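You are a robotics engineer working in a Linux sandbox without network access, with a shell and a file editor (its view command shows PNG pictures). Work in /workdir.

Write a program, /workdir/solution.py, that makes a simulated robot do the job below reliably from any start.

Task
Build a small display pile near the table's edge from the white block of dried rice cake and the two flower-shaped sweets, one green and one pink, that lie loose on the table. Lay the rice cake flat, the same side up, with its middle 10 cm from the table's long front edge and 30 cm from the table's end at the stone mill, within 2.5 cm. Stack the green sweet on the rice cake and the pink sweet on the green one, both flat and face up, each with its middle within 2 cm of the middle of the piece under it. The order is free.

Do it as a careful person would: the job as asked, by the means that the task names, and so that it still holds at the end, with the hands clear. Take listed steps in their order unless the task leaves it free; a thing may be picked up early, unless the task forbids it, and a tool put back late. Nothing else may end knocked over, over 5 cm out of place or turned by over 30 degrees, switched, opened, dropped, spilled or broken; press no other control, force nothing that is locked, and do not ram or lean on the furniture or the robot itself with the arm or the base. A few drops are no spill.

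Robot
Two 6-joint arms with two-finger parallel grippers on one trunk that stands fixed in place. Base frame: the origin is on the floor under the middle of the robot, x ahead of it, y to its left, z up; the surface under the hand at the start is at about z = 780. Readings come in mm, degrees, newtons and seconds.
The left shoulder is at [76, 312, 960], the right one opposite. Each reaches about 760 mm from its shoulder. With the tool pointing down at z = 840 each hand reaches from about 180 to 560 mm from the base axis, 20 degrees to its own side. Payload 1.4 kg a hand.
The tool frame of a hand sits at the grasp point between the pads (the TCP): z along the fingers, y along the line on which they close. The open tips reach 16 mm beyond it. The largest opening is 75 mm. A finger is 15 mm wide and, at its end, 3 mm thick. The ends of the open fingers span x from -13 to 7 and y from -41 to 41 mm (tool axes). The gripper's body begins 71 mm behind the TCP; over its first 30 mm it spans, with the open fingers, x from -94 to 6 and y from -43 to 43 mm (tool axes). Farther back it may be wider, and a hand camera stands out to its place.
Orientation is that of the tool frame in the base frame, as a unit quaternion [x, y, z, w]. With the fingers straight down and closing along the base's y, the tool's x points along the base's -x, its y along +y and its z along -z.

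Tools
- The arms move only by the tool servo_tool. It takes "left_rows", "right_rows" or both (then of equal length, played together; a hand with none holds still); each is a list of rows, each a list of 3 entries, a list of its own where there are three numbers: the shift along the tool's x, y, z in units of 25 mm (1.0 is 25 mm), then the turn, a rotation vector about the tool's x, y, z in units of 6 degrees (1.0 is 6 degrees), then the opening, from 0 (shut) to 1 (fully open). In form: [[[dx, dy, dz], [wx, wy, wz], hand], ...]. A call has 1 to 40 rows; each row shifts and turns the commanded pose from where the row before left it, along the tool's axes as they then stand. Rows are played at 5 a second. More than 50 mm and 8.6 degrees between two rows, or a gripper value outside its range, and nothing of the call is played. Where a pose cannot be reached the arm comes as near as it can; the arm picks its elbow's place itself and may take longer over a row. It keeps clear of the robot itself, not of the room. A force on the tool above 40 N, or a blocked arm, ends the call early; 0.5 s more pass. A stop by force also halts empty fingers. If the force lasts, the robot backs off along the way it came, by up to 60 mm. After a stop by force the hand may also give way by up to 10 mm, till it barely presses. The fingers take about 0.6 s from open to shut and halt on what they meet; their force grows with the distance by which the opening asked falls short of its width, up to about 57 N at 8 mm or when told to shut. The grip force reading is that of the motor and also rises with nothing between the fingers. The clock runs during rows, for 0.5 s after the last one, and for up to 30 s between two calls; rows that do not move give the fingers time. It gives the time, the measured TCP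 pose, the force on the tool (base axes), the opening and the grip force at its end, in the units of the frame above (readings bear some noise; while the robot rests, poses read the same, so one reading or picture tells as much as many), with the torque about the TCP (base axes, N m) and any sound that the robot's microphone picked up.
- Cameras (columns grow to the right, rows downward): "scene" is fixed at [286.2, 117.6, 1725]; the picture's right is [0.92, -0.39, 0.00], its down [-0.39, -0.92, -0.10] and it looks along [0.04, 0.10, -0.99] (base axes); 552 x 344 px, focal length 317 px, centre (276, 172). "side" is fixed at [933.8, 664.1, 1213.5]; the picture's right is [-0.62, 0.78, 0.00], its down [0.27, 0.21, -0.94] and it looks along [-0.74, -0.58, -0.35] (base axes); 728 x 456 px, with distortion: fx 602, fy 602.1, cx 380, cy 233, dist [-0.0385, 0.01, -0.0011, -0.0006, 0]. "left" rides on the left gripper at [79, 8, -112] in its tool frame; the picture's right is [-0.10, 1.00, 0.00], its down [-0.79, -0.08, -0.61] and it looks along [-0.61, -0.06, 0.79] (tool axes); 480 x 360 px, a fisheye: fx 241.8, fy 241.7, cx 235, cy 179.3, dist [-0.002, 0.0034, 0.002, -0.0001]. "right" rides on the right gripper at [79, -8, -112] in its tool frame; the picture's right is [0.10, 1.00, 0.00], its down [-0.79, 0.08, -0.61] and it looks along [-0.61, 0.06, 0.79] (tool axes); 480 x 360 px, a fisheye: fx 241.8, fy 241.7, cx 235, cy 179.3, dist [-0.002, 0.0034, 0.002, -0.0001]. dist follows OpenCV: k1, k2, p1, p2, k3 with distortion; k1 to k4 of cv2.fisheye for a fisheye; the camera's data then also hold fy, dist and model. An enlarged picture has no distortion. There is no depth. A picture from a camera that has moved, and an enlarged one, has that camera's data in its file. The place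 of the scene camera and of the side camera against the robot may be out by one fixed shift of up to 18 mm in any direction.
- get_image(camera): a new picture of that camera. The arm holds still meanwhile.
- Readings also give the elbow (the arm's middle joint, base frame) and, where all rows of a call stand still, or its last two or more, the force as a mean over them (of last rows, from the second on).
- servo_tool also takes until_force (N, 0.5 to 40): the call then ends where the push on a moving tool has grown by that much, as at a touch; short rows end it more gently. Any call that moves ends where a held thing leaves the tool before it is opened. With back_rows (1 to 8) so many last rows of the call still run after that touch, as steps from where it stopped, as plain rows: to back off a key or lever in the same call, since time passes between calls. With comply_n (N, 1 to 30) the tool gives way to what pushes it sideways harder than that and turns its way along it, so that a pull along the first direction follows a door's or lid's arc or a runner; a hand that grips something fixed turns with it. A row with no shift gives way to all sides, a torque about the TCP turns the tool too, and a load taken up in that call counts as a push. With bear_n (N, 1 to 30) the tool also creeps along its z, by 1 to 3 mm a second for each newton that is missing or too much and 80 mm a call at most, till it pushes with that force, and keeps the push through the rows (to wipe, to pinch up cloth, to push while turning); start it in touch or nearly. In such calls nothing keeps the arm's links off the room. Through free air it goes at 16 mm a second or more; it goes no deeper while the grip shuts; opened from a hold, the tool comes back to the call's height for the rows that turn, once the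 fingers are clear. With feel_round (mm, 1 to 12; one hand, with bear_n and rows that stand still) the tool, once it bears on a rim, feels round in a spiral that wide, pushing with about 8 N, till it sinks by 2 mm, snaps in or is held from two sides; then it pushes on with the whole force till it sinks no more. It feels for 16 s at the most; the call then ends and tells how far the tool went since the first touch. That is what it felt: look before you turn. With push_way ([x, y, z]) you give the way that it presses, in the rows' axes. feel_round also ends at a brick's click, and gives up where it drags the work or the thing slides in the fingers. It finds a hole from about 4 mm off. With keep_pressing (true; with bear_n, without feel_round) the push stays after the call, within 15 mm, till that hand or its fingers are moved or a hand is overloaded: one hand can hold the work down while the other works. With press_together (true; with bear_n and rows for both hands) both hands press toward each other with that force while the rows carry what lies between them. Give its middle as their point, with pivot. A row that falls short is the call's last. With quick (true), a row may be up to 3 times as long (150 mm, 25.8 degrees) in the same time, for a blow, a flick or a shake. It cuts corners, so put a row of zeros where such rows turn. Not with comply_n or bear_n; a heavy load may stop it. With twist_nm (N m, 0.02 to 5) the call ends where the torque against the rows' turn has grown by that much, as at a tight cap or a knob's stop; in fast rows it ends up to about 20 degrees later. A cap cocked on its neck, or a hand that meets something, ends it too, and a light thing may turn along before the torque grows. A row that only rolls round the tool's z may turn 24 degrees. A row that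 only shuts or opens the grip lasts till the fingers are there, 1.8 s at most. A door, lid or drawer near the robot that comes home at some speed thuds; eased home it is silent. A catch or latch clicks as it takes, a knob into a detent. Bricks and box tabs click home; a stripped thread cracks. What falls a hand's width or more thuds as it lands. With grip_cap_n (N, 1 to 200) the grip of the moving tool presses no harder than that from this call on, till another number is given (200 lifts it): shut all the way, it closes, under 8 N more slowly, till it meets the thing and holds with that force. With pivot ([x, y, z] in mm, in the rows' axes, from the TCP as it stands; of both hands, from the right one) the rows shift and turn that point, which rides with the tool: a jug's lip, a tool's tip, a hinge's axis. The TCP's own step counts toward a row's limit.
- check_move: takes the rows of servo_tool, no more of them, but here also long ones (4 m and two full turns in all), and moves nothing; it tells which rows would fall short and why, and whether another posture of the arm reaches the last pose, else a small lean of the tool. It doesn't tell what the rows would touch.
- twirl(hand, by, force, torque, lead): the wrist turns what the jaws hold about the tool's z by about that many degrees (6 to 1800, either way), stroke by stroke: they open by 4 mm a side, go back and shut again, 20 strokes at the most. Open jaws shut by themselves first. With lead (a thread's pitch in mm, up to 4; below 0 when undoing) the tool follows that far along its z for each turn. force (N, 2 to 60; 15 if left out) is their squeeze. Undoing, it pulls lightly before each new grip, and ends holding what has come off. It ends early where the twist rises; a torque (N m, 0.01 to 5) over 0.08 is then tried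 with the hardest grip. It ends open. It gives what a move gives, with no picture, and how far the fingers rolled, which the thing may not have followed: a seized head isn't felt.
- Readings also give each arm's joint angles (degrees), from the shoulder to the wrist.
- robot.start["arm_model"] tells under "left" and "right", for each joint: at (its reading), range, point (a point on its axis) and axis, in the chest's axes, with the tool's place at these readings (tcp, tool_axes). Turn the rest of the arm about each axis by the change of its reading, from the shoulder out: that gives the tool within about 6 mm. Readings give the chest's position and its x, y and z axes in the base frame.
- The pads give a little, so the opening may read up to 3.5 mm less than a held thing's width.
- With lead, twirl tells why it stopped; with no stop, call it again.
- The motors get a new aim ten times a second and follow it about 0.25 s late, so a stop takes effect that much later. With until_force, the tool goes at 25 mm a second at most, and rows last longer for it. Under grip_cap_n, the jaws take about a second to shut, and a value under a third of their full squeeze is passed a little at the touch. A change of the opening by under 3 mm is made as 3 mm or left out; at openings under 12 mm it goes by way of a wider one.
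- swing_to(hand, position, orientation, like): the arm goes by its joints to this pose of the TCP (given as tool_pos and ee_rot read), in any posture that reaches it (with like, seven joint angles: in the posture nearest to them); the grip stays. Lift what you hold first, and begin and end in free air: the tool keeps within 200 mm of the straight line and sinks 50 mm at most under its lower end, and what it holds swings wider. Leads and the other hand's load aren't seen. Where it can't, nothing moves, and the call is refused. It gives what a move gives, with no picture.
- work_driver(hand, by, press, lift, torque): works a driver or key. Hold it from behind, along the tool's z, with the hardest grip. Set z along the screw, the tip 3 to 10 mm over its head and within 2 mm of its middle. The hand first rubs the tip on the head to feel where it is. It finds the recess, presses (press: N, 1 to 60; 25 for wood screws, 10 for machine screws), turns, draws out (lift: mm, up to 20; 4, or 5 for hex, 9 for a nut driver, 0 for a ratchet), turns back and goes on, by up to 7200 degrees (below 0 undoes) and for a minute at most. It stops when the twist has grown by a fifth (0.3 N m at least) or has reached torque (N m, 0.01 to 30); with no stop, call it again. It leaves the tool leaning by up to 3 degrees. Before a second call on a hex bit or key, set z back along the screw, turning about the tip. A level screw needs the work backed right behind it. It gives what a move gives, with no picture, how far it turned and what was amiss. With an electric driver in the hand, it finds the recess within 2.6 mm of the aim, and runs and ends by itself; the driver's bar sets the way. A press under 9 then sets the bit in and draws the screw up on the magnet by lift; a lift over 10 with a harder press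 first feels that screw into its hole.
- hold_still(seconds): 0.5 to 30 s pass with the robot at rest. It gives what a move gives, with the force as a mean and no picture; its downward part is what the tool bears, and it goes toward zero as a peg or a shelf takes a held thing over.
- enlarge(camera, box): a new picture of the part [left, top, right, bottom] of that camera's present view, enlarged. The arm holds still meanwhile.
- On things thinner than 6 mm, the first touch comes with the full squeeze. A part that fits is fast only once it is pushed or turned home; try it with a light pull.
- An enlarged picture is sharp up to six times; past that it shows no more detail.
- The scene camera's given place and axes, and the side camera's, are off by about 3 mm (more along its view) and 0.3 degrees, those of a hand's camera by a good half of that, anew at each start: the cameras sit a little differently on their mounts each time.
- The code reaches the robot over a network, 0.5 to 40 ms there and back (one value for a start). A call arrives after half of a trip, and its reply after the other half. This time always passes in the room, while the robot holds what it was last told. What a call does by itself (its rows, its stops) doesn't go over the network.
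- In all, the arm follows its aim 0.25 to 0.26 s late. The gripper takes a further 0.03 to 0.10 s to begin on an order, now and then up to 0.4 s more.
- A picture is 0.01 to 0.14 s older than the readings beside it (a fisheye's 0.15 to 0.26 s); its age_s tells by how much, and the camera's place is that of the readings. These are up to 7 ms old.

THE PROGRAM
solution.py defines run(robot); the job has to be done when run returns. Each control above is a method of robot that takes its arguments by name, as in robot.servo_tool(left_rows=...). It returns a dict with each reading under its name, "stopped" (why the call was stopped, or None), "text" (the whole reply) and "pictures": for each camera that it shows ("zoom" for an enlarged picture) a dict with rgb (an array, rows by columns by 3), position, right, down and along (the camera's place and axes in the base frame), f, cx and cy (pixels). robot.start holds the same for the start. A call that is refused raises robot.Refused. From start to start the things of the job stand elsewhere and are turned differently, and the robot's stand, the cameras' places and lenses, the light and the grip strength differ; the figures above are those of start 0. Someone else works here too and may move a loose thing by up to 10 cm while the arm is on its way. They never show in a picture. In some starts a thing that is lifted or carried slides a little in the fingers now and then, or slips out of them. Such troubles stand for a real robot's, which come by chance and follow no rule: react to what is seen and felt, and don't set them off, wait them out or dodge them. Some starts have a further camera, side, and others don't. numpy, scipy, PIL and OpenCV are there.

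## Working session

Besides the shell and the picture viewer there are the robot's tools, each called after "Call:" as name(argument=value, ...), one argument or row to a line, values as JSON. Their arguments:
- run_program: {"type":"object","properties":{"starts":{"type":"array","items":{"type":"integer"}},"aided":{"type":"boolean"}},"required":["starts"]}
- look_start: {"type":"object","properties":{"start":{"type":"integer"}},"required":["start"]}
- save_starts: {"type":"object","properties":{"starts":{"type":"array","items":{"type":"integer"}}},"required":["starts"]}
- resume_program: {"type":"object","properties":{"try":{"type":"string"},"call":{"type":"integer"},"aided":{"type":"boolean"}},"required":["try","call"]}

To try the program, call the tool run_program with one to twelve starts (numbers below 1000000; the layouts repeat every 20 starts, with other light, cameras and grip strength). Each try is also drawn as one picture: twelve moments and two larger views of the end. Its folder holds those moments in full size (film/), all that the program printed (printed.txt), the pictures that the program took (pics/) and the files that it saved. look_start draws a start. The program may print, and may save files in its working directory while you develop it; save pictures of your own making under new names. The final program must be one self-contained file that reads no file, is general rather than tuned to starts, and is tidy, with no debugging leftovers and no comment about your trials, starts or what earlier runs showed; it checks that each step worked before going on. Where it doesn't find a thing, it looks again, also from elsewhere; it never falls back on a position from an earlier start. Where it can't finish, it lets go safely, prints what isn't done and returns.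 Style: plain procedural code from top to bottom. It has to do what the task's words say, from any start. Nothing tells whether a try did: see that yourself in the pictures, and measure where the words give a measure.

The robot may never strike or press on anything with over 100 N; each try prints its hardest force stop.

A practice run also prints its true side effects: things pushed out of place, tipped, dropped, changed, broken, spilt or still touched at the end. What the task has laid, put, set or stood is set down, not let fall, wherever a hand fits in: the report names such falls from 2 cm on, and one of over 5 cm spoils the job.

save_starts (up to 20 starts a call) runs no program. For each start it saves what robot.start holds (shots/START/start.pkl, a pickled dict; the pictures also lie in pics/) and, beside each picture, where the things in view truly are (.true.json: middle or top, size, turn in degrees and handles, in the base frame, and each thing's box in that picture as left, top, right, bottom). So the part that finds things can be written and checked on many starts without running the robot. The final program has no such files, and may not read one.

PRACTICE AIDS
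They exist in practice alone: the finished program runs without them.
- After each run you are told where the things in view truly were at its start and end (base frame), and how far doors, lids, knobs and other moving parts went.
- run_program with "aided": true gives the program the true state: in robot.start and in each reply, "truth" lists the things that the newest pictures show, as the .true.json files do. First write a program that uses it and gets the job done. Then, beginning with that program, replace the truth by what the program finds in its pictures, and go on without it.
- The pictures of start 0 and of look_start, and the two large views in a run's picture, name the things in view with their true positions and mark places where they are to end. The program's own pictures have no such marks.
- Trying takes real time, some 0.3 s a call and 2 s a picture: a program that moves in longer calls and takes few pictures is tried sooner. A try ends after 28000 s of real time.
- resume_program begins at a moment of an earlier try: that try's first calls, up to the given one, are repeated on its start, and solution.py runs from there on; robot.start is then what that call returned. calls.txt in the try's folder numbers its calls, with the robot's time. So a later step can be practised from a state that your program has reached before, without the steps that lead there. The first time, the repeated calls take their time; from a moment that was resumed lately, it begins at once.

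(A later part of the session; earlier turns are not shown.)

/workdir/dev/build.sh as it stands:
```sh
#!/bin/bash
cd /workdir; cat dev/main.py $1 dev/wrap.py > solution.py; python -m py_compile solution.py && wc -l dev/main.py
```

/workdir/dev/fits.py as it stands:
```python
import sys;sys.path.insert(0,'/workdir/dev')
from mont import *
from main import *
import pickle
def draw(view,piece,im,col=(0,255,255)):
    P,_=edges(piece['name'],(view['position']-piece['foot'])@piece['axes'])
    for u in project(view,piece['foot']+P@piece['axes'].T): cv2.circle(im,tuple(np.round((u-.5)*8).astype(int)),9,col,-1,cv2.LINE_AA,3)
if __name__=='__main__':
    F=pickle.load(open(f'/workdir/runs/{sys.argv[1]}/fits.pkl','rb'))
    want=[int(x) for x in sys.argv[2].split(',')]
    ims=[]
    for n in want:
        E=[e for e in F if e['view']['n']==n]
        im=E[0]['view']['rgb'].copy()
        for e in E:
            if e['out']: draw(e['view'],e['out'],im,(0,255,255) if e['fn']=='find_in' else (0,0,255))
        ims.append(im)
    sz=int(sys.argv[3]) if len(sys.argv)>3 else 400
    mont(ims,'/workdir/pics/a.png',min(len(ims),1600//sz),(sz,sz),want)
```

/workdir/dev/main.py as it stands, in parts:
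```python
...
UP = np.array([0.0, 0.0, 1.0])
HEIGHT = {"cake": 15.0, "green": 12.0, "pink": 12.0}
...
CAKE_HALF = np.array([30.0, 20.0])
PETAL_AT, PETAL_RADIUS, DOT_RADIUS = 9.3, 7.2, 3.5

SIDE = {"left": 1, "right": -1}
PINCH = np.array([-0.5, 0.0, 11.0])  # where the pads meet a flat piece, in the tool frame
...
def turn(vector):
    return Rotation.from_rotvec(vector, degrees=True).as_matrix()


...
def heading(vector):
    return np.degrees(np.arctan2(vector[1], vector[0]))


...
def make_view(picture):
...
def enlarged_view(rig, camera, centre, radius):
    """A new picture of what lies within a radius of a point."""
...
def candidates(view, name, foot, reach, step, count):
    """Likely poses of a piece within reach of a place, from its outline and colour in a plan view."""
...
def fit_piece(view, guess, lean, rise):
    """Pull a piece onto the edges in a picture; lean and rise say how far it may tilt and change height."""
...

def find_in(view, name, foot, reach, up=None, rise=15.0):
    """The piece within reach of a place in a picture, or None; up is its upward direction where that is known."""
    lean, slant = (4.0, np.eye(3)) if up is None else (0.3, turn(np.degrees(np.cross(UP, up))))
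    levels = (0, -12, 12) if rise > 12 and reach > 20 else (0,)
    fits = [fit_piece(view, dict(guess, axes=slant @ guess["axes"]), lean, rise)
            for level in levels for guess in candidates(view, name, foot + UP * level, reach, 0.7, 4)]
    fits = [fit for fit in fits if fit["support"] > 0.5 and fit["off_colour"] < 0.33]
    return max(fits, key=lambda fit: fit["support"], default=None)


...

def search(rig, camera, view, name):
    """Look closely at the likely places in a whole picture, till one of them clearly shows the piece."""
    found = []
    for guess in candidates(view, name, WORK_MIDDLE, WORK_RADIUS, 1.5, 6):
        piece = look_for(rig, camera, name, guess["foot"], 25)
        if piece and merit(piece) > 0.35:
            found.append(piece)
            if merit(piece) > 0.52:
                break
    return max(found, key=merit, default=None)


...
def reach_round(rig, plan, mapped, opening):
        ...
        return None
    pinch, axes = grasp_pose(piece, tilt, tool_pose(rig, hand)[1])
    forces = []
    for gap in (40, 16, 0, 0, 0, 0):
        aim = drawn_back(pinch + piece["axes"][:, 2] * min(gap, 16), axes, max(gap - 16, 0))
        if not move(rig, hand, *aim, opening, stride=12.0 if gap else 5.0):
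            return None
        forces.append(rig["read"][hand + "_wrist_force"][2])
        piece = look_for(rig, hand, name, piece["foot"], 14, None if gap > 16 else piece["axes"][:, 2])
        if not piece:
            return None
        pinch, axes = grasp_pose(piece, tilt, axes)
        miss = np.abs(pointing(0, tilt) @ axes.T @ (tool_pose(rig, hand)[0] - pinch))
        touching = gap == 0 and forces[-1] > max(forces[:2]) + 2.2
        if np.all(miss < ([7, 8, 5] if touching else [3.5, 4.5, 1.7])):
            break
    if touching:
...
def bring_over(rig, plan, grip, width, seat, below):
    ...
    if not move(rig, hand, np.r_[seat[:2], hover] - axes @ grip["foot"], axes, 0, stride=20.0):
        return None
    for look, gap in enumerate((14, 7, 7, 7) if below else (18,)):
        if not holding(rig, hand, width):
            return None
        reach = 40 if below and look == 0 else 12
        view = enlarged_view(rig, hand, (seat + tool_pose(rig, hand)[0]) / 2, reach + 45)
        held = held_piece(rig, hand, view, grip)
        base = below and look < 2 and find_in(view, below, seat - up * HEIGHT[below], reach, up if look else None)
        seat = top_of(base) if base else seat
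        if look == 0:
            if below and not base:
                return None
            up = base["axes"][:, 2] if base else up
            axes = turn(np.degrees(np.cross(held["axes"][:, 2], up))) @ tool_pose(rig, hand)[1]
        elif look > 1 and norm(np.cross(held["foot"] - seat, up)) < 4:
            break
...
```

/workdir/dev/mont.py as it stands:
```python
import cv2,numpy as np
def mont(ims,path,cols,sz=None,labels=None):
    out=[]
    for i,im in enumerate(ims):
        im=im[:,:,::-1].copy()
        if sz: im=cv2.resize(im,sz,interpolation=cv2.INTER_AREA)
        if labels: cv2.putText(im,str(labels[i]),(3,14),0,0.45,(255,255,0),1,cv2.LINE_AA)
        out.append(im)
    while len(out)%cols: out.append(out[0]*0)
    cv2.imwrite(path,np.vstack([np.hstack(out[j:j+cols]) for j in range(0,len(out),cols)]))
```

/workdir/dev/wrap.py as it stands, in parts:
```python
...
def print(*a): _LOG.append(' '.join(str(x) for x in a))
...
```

View /workdir/pics/a.png

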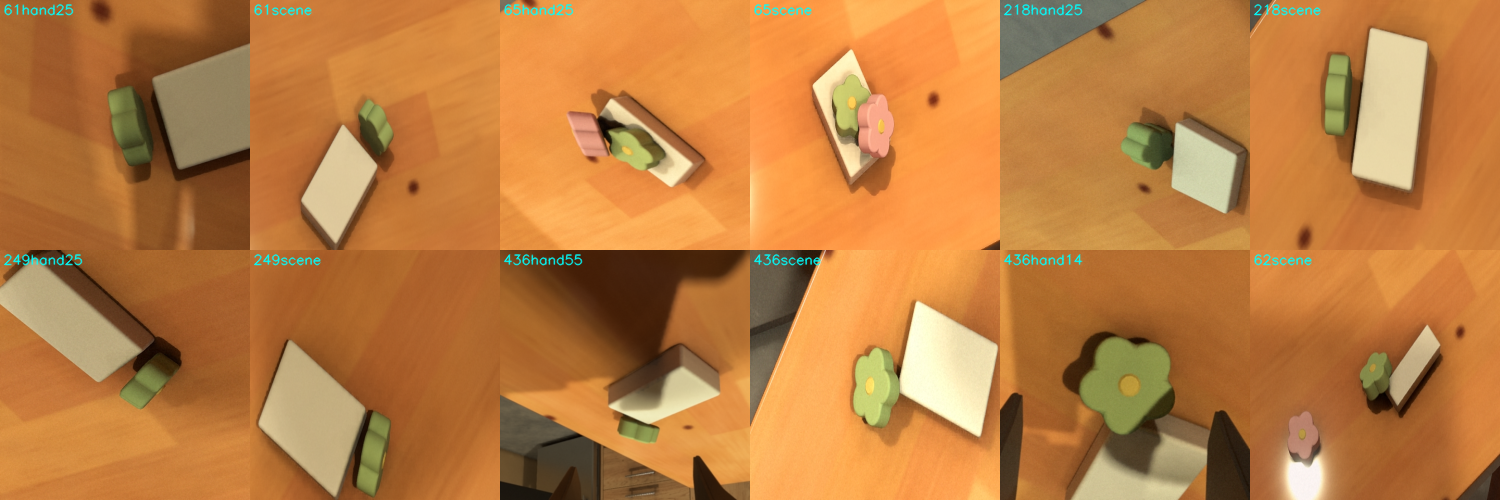

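```bash
cd /workdir; cp dev/main.py dev/main_017.py; python - <<'E'
p='dev/main.py'; s=open(p).read()
old=s[s.index('def find_in('):s.index('def search(')]
new='''def find_in(view, name, foot, reach, up=UP, lean=4.0, rise=15.0):
    """The piece within reach of a place in a picture, facing about the way up, or None."""
    slant = Rotation.align_vectors(up, UP)[0].as_matrix()
    view = dict(view, position=foot + (view["position"] - foot) @ slant, axes=slant.T @ view["axes"])
    levels = (0, -12, 12) if rise > 12 and reach > 20 else (0,)
    fits = [fit_piece(view, guess, lean, rise)
            for level in levels for guess in candidates(view, name, foot + UP * level, reach, 0.7, 4)]
    fits = [dict(fit, foot=foot + slant @ (fit["foot"] - foot), axes=slant @ fit["axes"])
            for fit in fits if fit["support"] > 0.5 and fit["off_colour"] < 0.33]
    return max(fits, key=lambda fit: fit["support"], default=None)


def look_for(rig, camera, name, foot, reach, up=UP, lean=4.0):
    """The piece within reach of a place, from a new enlarged picture, or None."""
    view = enlarged_view(rig, camera, foot + up * HEIGHT[name] / 2, reach + (42 if name == "cake" else 26))
    return find_in(view, name, foot, reach, up, *((FIXED, FIXED) if camera == "scene" else (lean,)))


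'''
s=s.replace(old,new)
s=s.replace('''PETAL_AT, PETAL_RADIUS, DOT_RADIUS = 9.3, 7.2, 3.5
''','''PETAL_AT, PETAL_RADIUS, DOT_RADIUS = 9.3, 7.2, 3.5
FIXED = 0.3  # the freedom left to a fit where a tilt or a height is known
''')
s=s.replace('''14, None if gap > 16 else piece["axes"][:, 2])''','''14, piece["axes"][:, 2], 4.0 if gap > 16 else FIXED)''')
s=s.replace('''reach, up if look else None)''','''reach, up, FIXED if look else 4.0)''')
open(p,'w').write(s)
E
python -c "import scipy;print(scipy.__version__)"
cat > dev/t15.py <<'E'
import sys,glob,re,time;sys.path.insert(0,'/workdir/dev')
from main import *
from fits import draw
from mont import mont
import pickle,json
np.set_printoptions(suppress=True,precision=1)
ims=[];lab=[]
for s,kind,name,c,cake,e in pickle.load(open('/workdir/dev/lean.pkl','rb')):
    v=make_view(e['view']); t0=time.time()
    if kind=='scene':
        f=sorted(glob.glob(f'/workdir/runs/016_start{s}/pics/*_scene.json'))[-1]
        pic=json.load(open(f)); pic['rgb']=cv2.imread(f[:-4]+'png')[...,::-1]
        w=make_view(pic); print('  hint',candidates(w,name,cake['foot'],80,1.5,1)[0]['foot']-cake['foot'])
    sight=v['position']-c; res=[]
    for slope in (40,65,90):
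        for way in range(0,360,30):
            up=turn(UP*way)@turn([0,slope,0])@UP
            if up@sight/norm(sight)<0.3: continue
            f=find_in(v,name,c-up*6,25,up,*((8,.3) if kind=='scene' else (8,15)))
            if f: res.append(f)
    res.sort(key=lambda f:-f['support']); im=v['rgb'].copy()
    if res: draw(v,res[0],im)
    print(s,kind,c,round(time.time()-t0),[(np.round(f['foot']+6*f['axes'][:,2]).tolist(),round(heading(f['axes'][:,2])),round(np.degrees(np.arccos(f['axes'][2,2]))),round(float(f['support']),2),int(f['dotted'])) for f in res[:2]])
    ims.append(im);lab.append(f'{s}{kind}')
mont(ims,'/workdir/pics/a.png',6,(250,250),lab)
E
python dev/t15.py
```

```text
1.16.1
61 hand25 [ 397. -210.  794.] 6 []
  hint [ 26.5 -42.5   0. ]
61 scene [ 397. -210.  794.] 2 [([402.0, -200.0, 799.0], -71, 47, 0.6, 0), ([400.0, -200.0, 803.0], -72, 47, 0.6, 0)]
65 hand25 [ 302. -175.  810.] 5 []
  hint [-12.5 -18.5   0. ]
65 scene [ 302. -175.  810.] 2 [([313.0, -182.0, 809.0], -132, 43, 0.88, 1), ([311.0, -181.0, 814.0], -132, 43, 0.88, 1)]
218 hand25 [ 335. -131.  795.] 5 [([322.0, -121.0, 794.0], 39, 91, 0.55, 0), ([321.0, -125.0, 791.0], 171, 43, 0.52, 0)]
  hint [-27.5 -20.    0. ]
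218 scene [ 335. -131.  795.] 2 []
249 hand25 [ 457. -103.  796.] 5 []
  hint [40. 19.  0.]
249 scene [ 457. -103.  796.] 2 [([476.0, -114.0, 820.0], -157, 82, 0.51, 1)]
436 hand55 [ 387. -138.  794.] 5 [([383.0, -171.0, 782.0], -171, 36, 0.65, 0)]
  hint [-39.5 -32.    0. ]
436 scene [ 387. -138.  794.] 2 [([397.0, -135.0, 800.0], -151, 32, 0.81, 1), ([397.0, -135.0, 798.0], -154, 32, 0.81, 1)]
436 hand14 [ 387. -138.  794.] 6 [([388.0, -126.0, 796.0], -155, 37, 0.92, 1), ([388.0, -126.0, 797.0], -159, 37, 0.91, 1)]
  hint [-38.  -51.5   0. ]
62 scene [430. -94. 794.] 2 [([430.0, -107.0, 794.0], 14, 40, 0.85, 1), ([428.0, -106.0, 800.0], 14, 41, 0.85, 1)]
```

View /workdir/pics/a.png

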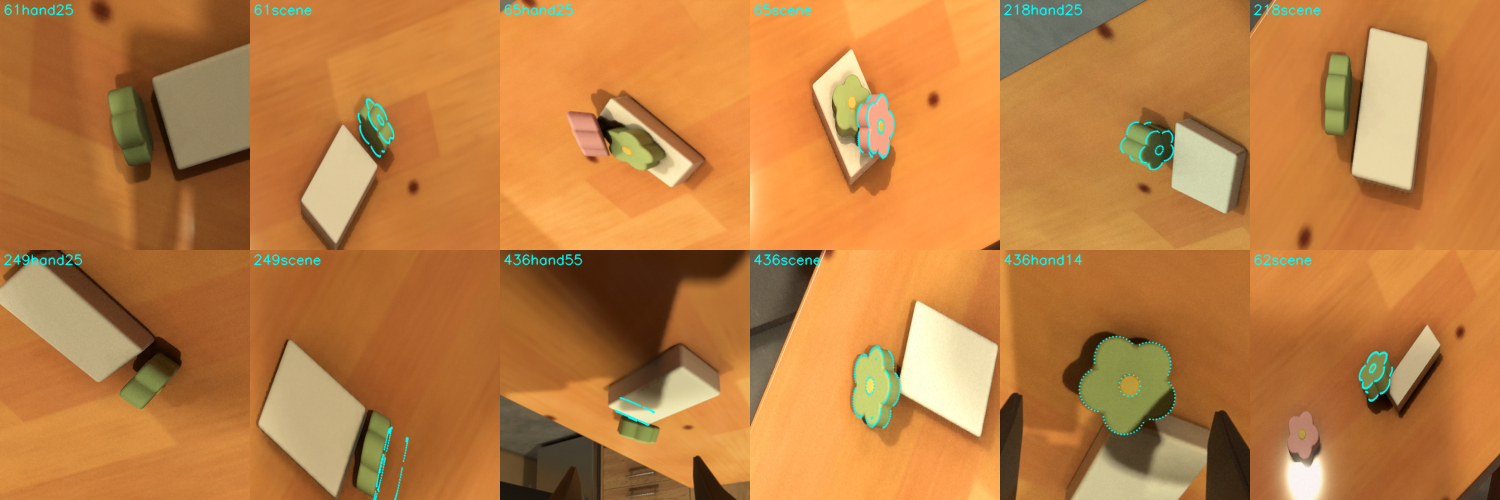

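```bash
cd /workdir && ls && ls dev && wc -l dev/main.py && sed -n 1,420p dev/main.py
```

```text
__pycache__
dev
pics
runs
shots
solution.py
start0
summ.py
build.sh
cal.pkl
calib.py
fits.py
lean.pkl
main.py
main_006.py
main_017.py
mont.py
p_edge.py
p_far.py
score.py
shape.py
show.py
t1.py
t10.py
t11.py
t12.py
t13.py
t14.py
t15.py
t2.py
t3.py
t4.py
t5.py
t6.py
t7.py
t8.py
t9.py
tc.py
v1.py
vis.py
wrap.py
795 dev/main.py
"""Pile a rice cake, a green sweet and a pink sweet near the table's front edge.

The scene camera maps the table and the pieces. A hand's camera then guides each grasp and each
setting down, since the arm's readings are only good to some centimetres. After every move the
table is mapped anew, and the next step follows from what is seen. Units: mm and degrees.

A piece is a dict with its name, its foot (the middle of its underside) and its axes.
"""
import cv2
import numpy as np
from numpy.linalg import norm
from scipy.optimize import least_squares
from scipy.spatial.transform import Rotation

TABLE_Z = 780.0
FROM_FRONT, FROM_END = 100.0, 300.0
WORK_MIDDLE, WORK_RADIUS = np.array([400.0, 40.0, TABLE_Z]), 380.0
UP = np.array([0.0, 0.0, 1.0])

HEIGHT = {"cake": 15.0, "green": 12.0, "pink": 12.0}
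BEVEL = {"cake": 2.0, "green": 1.3, "pink": 1.3}
SYMMETRY = {"cake": 180.0, "green": 72.0, "pink": 72.0}
COLOUR = {"cake": (0.1, 0.24), "green": (0.0, 0.58), "pink": (0.33, 0.2)}  # log(R/G), log(G/B)
CAKE_HALF = np.array([30.0, 20.0])
PETAL_AT, PETAL_RADIUS, DOT_RADIUS = 9.3, 7.2, 3.5
FIXED = 0.3  # the freedom left to a fit where a tilt or a height is known

SIDE = {"left": 1, "right": -1}
PINCH = np.array([-0.5, 0.0, 11.0])  # where the pads meet a flat piece, in the tool frame
TIP = np.array([7.0, 0.0, 16.0])  # the lowest corner of a leaning finger
TIP_GAP = 2.7  # between that corner and what a piece lies on
RELEASE_GAP = 3.5  # between a sweet and its seat, which keeps the fingertips off the piece below
FULL_OPENING = 75.0
GRIP_N = {"cake": 3.0, "green": 4.0, "pink": 4.0}  # the cake dents easily


# Geometry

def turn(vector):
    return Rotation.from_rotvec(vector, degrees=True).as_matrix()


def turn_of(matrix):
    return Rotation.from_matrix(matrix).as_rotvec(degrees=True)


def unit(angles):
    a = np.radians(angles)
    return np.stack([np.cos(a), np.sin(a), 0 * a], -1)


def heading(vector):
    return np.degrees(np.arctan2(vector[1], vector[0]))


def wrapped(angle, period=360.0):
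    return (angle + period / 2) % period - period / 2


def on_level(eye, rays, z):
    return eye + rays * (z - eye[2]) / rays[..., 2:]


def pointing(yaw, tilt):
    """Tool axes with the fingers down, their tips leaning by tilt toward the heading yaw."""
    return turn(UP * yaw) @ turn([0, -tilt, 0]) @ np.diag([-1.0, 1.0, -1.0])


def drawn_back(point, axes, height):
    """The pose that lies back along the fingers from a point, at a height above it."""
    return point + axes[:, 2] * height / axes[2, 2], axes


def plan_grid(centre, half, step, z):
    """A square of points on a level plane; rows run along x, columns along y."""
    ticks = np.arange(-half, half + step / 2, step)
    x, y = np.meshgrid(centre[0] + ticks, centre[1] + ticks, indexing="ij")
    return np.dstack([x, y, np.full_like(x, z)])


def top_of(piece):
    return piece["foot"] + piece["axes"][:, 2] * HEIGHT[piece["name"]]


def is_raised(piece):
    return piece["foot"][2] > TABLE_Z + 8


def apart(point, other):
    return norm((point - other)[:2])


def distance_to(piece, points):
    """How far points lie outside a piece's rim, seen from above."""
    local = np.abs((points - piece["foot"]) @ piece["axes"])[..., :2]
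    if piece["name"] == "cake":
        return norm(np.maximum(local - CAKE_HALF, 0), axis=-1)
    return np.maximum(norm(local, axis=-1) - PETAL_AT - PETAL_RADIUS, 0)


# Pictures

def make_view(picture):
    view = dict(picture)
    u, _, v = np.linalg.svd(np.array([picture["right"], picture["down"], picture["along"]], float).T)
    view["axes"] = u @ v
    view["position"] = np.array(picture["position"], float)
    log = np.log(cv2.GaussianBlur(picture["rgb"].astype(np.float32), (0, 0), 0.8) + 10)
    view["tint"] = np.dstack([log[..., 0] - log[..., 1], log[..., 1] - log[..., 2], 0.25 * log.mean(2)])
    return view


def project(view, points):
    c = (points - view["position"]) @ view["axes"]
    r = np.hypot(c[..., 0], c[..., 1]) + 1e-9
    k = view.get("dist", np.zeros(4))
    if view.get("model") == "fisheye":
        a = np.arctan2(r, c[..., 2])
        a = a * (1 + k[0] * a**2 + k[1] * a**4 + k[2] * a**6 + k[3] * a**8)
    else:
        a = np.minimum(r / np.maximum(c[..., 2], 1e-3), 2.0)
        a = a * (1 + k[0] * a**2 + k[1] * a**4)
    return c[..., :2] * (a / r)[..., None] * [view["f"], view.get("fy", view["f"])] + [view["cx"], view["cy"]]


def sample(image, pixels):
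    grid = (pixels - 0.5).astype(np.float32).reshape(-1, pixels.shape[-2], 2)
    out = cv2.remap(image, grid, None, cv2.INTER_LINEAR, borderMode=cv2.BORDER_REPLICATE)
    return out.reshape(pixels.shape[:-1] + image.shape[2:])


def in_picture(view, pixels):
    return np.all((pixels > 2) & (pixels < np.array(view["rgb"].shape[1::-1]) - 2), -1)


def whole_view(rig, camera):
    return make_view(rig["robot"].get_image(camera=camera)["pictures"][camera])


def enlarged_view(rig, camera, centre, radius):
    """A new picture of what lies within a radius of a point."""
    lens = dict(rig["lenses"][camera])
    if camera in SIDE:
        pinch, axes = tool_pose(rig, camera)
        lens["position"], lens["axes"] = pinch + axes @ lens["position"], axes @ lens["axes"]
    size = np.array(lens["rgb"].shape[1::-1])
    half = np.clip(lens["f"] * np.arctan2(radius, norm(centre - lens["position"])), 32, size.min() / 2)
    middle = np.clip(project(lens, centre), half, size - half)
    box = [int(edge) for edge in np.r_[middle - half, middle + half]]
    return make_view(rig["robot"].enlarge(camera=camera, box=box)["pictures"]["zoom"])


# Finding the pieces

def outline(name):
    """Points and outward normals round a piece, in its own frame."""
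    if name == "cake":
        points, normals = [], []
        for side in range(4):
            out, half = CAKE_HALF[side % 2], int(CAKE_HALF[1 - side % 2] - BEVEL[name])
            along = np.linspace(-half, half, half + 1)[:, None]
            points.append(unit(90.0 * side) * out + unit(90.0 * side + 90) * along)
            normals.append(unit(90.0 * side) + 0 * along)
        return np.vstack(points), np.vstack(normals)
    petals = np.repeat(np.arange(5) * 72.0, 17)
    normals = unit(petals + np.tile(np.linspace(-72, 72, 17), 5))
    return unit(petals) * PETAL_AT + normals * PETAL_RADIUS, normals


def edges(name, eye):
    """Points and directions of the edges of a piece that show from a point given in its frame."""
    points, normals = outline(name)
    sight = eye - points
    facing = np.degrees(np.arctan2(np.sum(normals * sight, 1), sight[:, 2]))
    slope = np.radians(np.where(facing < 0, -facing, np.minimum(45, 4 * facing)))[:, None]
    top = points + UP * HEIGHT[name] + BEVEL[name] * (normals * (np.cos(slope) - 1) + UP * (np.sin(slope) - 1))
    bottom = points + 0.3 * BEVEL[name] * (UP - normals)
    rims = [(top, normals), (bottom[facing > 8], normals[facing > 8])]
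    if name != "cake":
        ring = unit(np.arange(0, 360, 24.0))
        rims.append((ring * DOT_RADIUS + UP * (HEIGHT[name] + 0.5), ring))
    return np.vstack([rim[0] for rim in rims]), np.cross(UP, np.vstack([rim[1] for rim in rims]))


def candidates(view, name, foot, reach, step, count):
    """Likely poses of a piece within reach of a place, from its outline and colour in a plan view."""
    grid = plan_grid(foot, reach + 45, step, foot[2] + HEIGHT[name])
    pixels = project(view, grid)
    blur = max(0.3, 0.5 * step * view["f"] / norm(foot - view["position"]))
    plan = sample(cv2.GaussianBlur(view["tint"], (0, 0), blur), pixels)
    gx, gy = np.gradient(plan, step, axis=(0, 1))
    xx, yy, xy = (gx * gx).sum(2), (gy * gy).sum(2), (gx * gy).sum(2)
    weight = in_picture(view, pixels) / (xx + yy + 0.025**2)
    fields = [cv2.GaussianBlur((f * weight).astype(np.float32), (0, 0), 0.8 / step) for f in (xx - yy, 2 * xy)]
    half = int(50 / step)
    eye = view["position"] - foot
    best, best_yaw = np.full(grid.shape[:2], -1.0), np.zeros(grid.shape[:2])
    for yaw in np.arange(0, SYMMETRY[name], 6.0):
        spin = turn(UP * yaw)
        points, directions = edges(name, eye @ spin)
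        points, d = on_level(eye, points @ spin.T - eye, HEIGHT[name]), directions @ spin.T
        cells = np.clip(np.round(points[:, :2] / step).astype(int), -half, half) + half
        score = 0
        for field, w in zip(fields, (d[:, 1]**2 - d[:, 0]**2, -2 * d[:, 0] * d[:, 1])):
            kernel = np.zeros((2 * half + 1, 2 * half + 1), np.float32)
            np.add.at(kernel, tuple(cells.T), w / len(w))
            score = score + cv2.filter2D(field, -1, kernel, borderType=cv2.BORDER_CONSTANT)
        best_yaw[score > best] = yaw
        best = np.maximum(best, score)
    best -= norm(cv2.GaussianBlur(plan, (0, 0), 4 / step)[..., :2] - COLOUR[name], axis=2)
    best[(norm(grid[..., :2] - foot[:2], axis=2) > reach) | ~in_picture(view, pixels)] = -9
    found = []
    for _ in range(count):
        cell = np.unravel_index(best.argmax(), best.shape)
        found.append({"name": name, "foot": grid[cell] - UP * HEIGHT[name], "axes": turn(UP * best_yaw[cell])})
        best[norm(grid - grid[cell], axis=2) < max(4, reach / 12)] = -9
    return found


def edge_shifts(view, tint, pixels, normals, span, scale):
    """How far along its normal the nearest strong edge lies from each pixel, and the trust in it."""
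    offsets = np.linspace(-1.5 * span, 1.5 * span, 31)
    lines = pixels[:, None] + offsets[:, None] * normals[:, None]
    changes = [norm(sample(tint, lines + 0.7 * way[:, None]) - sample(tint, lines - 0.7 * way[:, None]), axis=2)
               for way in (normals, normals[:, ::-1] * [1, -1])]
    strength = np.maximum(changes[0] - changes[1], 0)
    peak = (strength * np.exp(-0.5 * (offsets / span)**2)).argmax(1)
    near = strength**2 * (np.abs(offsets - offsets[peak, None]) <= max(1.0, 0.3 * scale)) + 1e-12
    contrast = strength[np.arange(len(peak)), peak]
    trust = contrast**2 / (contrast**2 + 0.02**2) * in_picture(view, pixels)
    return (near * offsets).sum(1) / near.sum(1), trust


def fit_piece(view, guess, lean, rise):
    """Pull a piece onto the edges in a picture; lean and rise say how far it may tilt and change height."""
    name, foot, axes = guess["name"], guess["foot"], guess["axes"]
    scale = view["f"] / norm(foot - view["position"])
    tint = cv2.GaussianBlur(view["tint"], (0, 0), max(0.3, 0.15 * scale))
    prior = np.diag([0.02, 0.02, 1 / rise, 1 / lean, 1 / lean, 0.05])**2
    for width in (3.0, 2.5, 2.0, 1.5, 1.2, 1.0, 0.8, 0.6, 0.6):
        points, directions = edges(name, (view["position"] - foot) @ axes)
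        arms = points @ axes.T
        pixels = project(view, foot + arms)
        along = project(view, foot + arms + 0.1 * directions @ axes.T) - pixels
        normals = along[:, ::-1] * [1, -1] / norm(along, axis=1, keepdims=True)
        span = max(1.2, width * scale)
        shifts, trust = edge_shifts(view, tint, pixels, normals, span, scale)
        moves = list(np.eye(3)) + [np.radians(np.cross(axis, arms)) for axis in np.eye(3)]
        slopes = 10 * np.stack([((project(view, foot + arms + 0.1 * m) - pixels) * normals).sum(1) for m in moves], 1)
        back = np.r_[0, 0, guess["foot"][2] - foot[2], np.degrees(np.cross(axes[:, 2], guess["axes"][:, 2]))[:2], 0]
        step = np.zeros(6)
        for sharpness in (0.8, 0.8, 0.5, 0.5):
            weights = trust / (1 + ((shifts - slopes @ step) / (span * sharpness))**2)**2 / (1 + 0.5 * width * scale)**2
            step = np.linalg.solve(slopes.T @ (slopes * weights[:, None]) + prior,
                                   slopes.T @ (weights * shifts) + prior @ back)
        foot, axes = foot + step[:3], turn(step[3:]) @ axes
    support = np.mean(trust * np.exp(-0.5 * ((shifts - slopes @ step) / max(0.6, 0.35 * scale))**2))
    face = outline(name)[0] * (0.9 if name == "cake" else 0.65)
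    colour, middle = (np.median(sample(view["tint"], project(view, foot + (ring + UP * HEIGHT[name]) @ axes.T)), 0)[:2]
                      for ring in (face, face / 6))
    return {"name": name, "foot": foot, "axes": axes, "support": support,
            "off_colour": norm(colour - COLOUR[name]), "dotted": norm(middle - colour) > 0.1}


def merit(fit):
    return fit["support"] - fit["off_colour"]


def find_in(view, name, foot, reach, up=UP, lean=4.0, rise=15.0):
    """The piece within reach of a place in a picture, facing about the way up, or None."""
    slant = Rotation.align_vectors(up, UP)[0].as_matrix()
    view = dict(view, position=foot + (view["position"] - foot) @ slant, axes=slant.T @ view["axes"])
    levels = (0, -12, 12) if rise > 12 and reach > 20 else (0,)
    fits = [fit_piece(view, guess, lean, rise)
            for level in levels for guess in candidates(view, name, foot + UP * level, reach, 0.7, 4)]
    fits = [dict(fit, foot=foot + slant @ (fit["foot"] - foot), axes=slant @ fit["axes"])
            for fit in fits if fit["support"] > 0.5 and fit["off_colour"] < 0.33]
    return max(fits, key=lambda fit: fit["support"], default=None)


def look_for(rig, camera, name, foot, reach, up=UP, lean=4.0):
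    """The piece within reach of a place, from a new enlarged picture, or None."""
    view = enlarged_view(rig, camera, foot + up * HEIGHT[name] / 2, reach + (42 if name == "cake" else 26))
    return find_in(view, name, foot, reach, up, *((FIXED, FIXED) if camera == "scene" else (lean,)))


def search(rig, camera, view, name):
    """Look closely at the likely places in a whole picture, till one of them clearly shows the piece."""
    found = []
    for guess in candidates(view, name, WORK_MIDDLE, WORK_RADIUS, 1.5, 6):
        piece = look_for(rig, camera, name, guess["foot"], 25)
        if piece and merit(piece) > 0.35:
            found.append(piece)
            if merit(piece) > 0.52:
                break
    return max(found, key=merit, default=None)


def search_by_hand(rig, name):
    """Look for a piece from above with each hand's camera."""
    for hand, x in (("right", 330), ("left", 330), ("right", 440), ("left", 440)):
        move(rig, hand, np.array([x, SIDE[hand] * 130, TABLE_Z + 170]), pointing(-SIDE[hand] * 15, 0), FULL_OPENING)
        piece = search(rig, hand, whole_view(rig, hand), name)
        park(rig, hand)
        if piece:
            return dict(piece, foot=piece["foot"] * [1, 1, 0] + UP * TABLE_Z, axes=turn(UP * heading(piece["axes"][:, 0])))
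    return None


def survey(rig):
    """A picture from the scene camera and the pieces in it; a sweet seen over the cake is put at its level."""
    view = whole_view(rig, "scene")
    pieces = {}
    for name in ("cake", "pink", "green"):
        covered = name == "green" and "pink" in rig["seated"] and "pink" in pieces and is_raised(pieces["pink"])
        piece = None if covered else search(rig, "scene", view, name)
        if not piece and name == "cake":
            piece = search_by_hand(rig, name)
        if piece and name != "cake" and "cake" in pieces:
            level = HEIGHT["cake"] + HEIGHT["green"] * (name == "pink" and "green" in rig["seated"])
            top = on_level(view["position"], top_of(piece) - view["position"], TABLE_Z + level + HEIGHT[name])
            if distance_to(pieces["cake"], top) < 6:
                piece["foot"] = top - UP * HEIGHT[name]
        if piece:
            pieces[name] = piece
    return view, pieces


# Measuring the table

def wood_at(view, points):
    """Which of the points show bare wood, and which are in the picture at all."""
    warmth = view["rgb"][..., 0].astype(np.float32) - view["rgb"][..., 2]
    pixels = project(view, points)
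    seen = in_picture(view, pixels)
    return seen & (sample(warmth, pixels) > 0.45 * np.percentile(warmth, 90)), seen


def table_edge(view, axis, farthest):
    """Points on the straight border where the table begins along x (axis 0) or along y (axis 1)."""
    grid = plan_grid([400, -150], 500, 2.0, TABLE_Z)
    wood, seen = wood_at(view, grid)
    labels = cv2.connectedComponents(wood.astype(np.uint8), connectivity=4)[1]
    table = labels == np.bincount(labels[wood], minlength=1).argmax()
    if axis:
        grid, table, seen = grid.swapaxes(0, 1), table.T, seen.T
    first, lanes = table.argmax(0), np.arange(len(grid))
    points = grid[first, lanes] - np.eye(3)[axis]
    points = points[(first > 5) & seen[first - 5, lanes] & (points[:, 0] < farthest)]
    best = points[:0]
    for slope in np.arange(-0.25, 0.25, 0.005) if len(points) else ():
        offsets = points[:, axis] - slope * points[:, 1 - axis]
        close = np.abs(offsets[:, None] - offsets) < 2.0
        best = max(best, points[close[close.sum(1).argmax()]], key=len)
    return best if len(best) >= 40 else None


def end_by_hand(rig, inward, along, front, pieces):
    """Where the table ends along its front edge, from the right hand's camera.

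    The front edge and the pieces, whose places are mapped, tell where that camera truly is.
    """
    ends, weights = [], []
    for x, y, yaw in ((70, -200, 10), (50, -150, 0), (60, -250, 20), (90, -220, 0)):
        move(rig, "right", np.array([front + x, y, TABLE_Z + 190]), pointing(yaw, 0), 0)
        view = whole_view(rig, "right")
        eye, front_points, end_points = view["position"], table_edge(view, 0, front + 80), table_edge(view, 1, front + 220)
        pairs = [(look_for(rig, "right", name, piece["foot"], 60), piece) for name, piece in pieces.items()]
        pairs = [(top_of(seen), top_of(mapped)) for seen, mapped in pairs if seen]
        if front_points is None or end_points is None or not pairs:
            continue

        def misses(p):
            def place(points, z):
                return on_level(eye + p[:3], (points - eye) @ turn(p[3:6]).T, z)
            return np.concatenate([p[:6] / [20, 20, 8, 5, 5, 5],
                                   (place(front_points, TABLE_Z) @ inward - front) * 2 / len(front_points)**0.5,
                                   (place(end_points, TABLE_Z) @ along - p[6]) * 2 / len(end_points)**0.5]
                                  + [place(seen, mapped[2]) - mapped for seen, mapped in pairs])

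        fit = least_squares(misses, np.r_[np.zeros(6), end_points[:, 1].mean()])
        if fit.cost < 15:
            ends.append(fit.x[6])
            weights.append(1 / np.linalg.inv(fit.jac.T @ fit.jac)[6, 6])
    park(rig, "right")
    return np.average(ends, weights=weights) if ends else None


def find_goal(rig, view, pieces):
    """The place for the cake's middle in the scene camera's map, or None."""
    front_points = table_edge(view, 0, 650)
    if front_points is None:
        return None
    inward = unit(-np.degrees(np.arctan(np.polyfit(front_points[:, 1], front_points[:, 0], 1)[0])))
    along = np.cross(UP, inward)
    front = np.mean(front_points @ inward)
    end_points = table_edge(view, 1, front + 340)
    if end_points is not None and np.std(end_points @ along) < 2:
        end = np.mean(end_points @ along)
    else:
        end = end_by_hand(rig, inward, along, front, pieces)
    return None if end is None else inward * (front + FROM_FRONT) + along * (end + FROM_END) + UP * TABLE_Z


# Moving the arms

def tool_pose(rig, hand):
    """The pinch point and the tool's axes, as read."""
    axes = Rotation.from_quat(rig["read"][hand + "_ee_rot"]).as_matrix()
    return np.array(rig["read"][hand + "_tool_pos"]) + axes @ PINCH, axes


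def rows_between(start, end, opening, stride, swing_step):
    """Rows that lead straight from one pose (pinch point, axes) to another."""
    shift = (end[0] - end[1] @ PINCH) - (start[0] - start[1] @ PINCH)
    swing = turn_of(start[1].T @ end[1])
    count = int(min(34, max(norm(shift) / stride, norm(swing) / swing_step))) + 1
    return [[(shift @ start[1] @ turn(swing * i / count) / count / 25).tolist(), (swing / count / 6).tolist(),
             float(opening / FULL_OPENING)] for i in range(count)]
```

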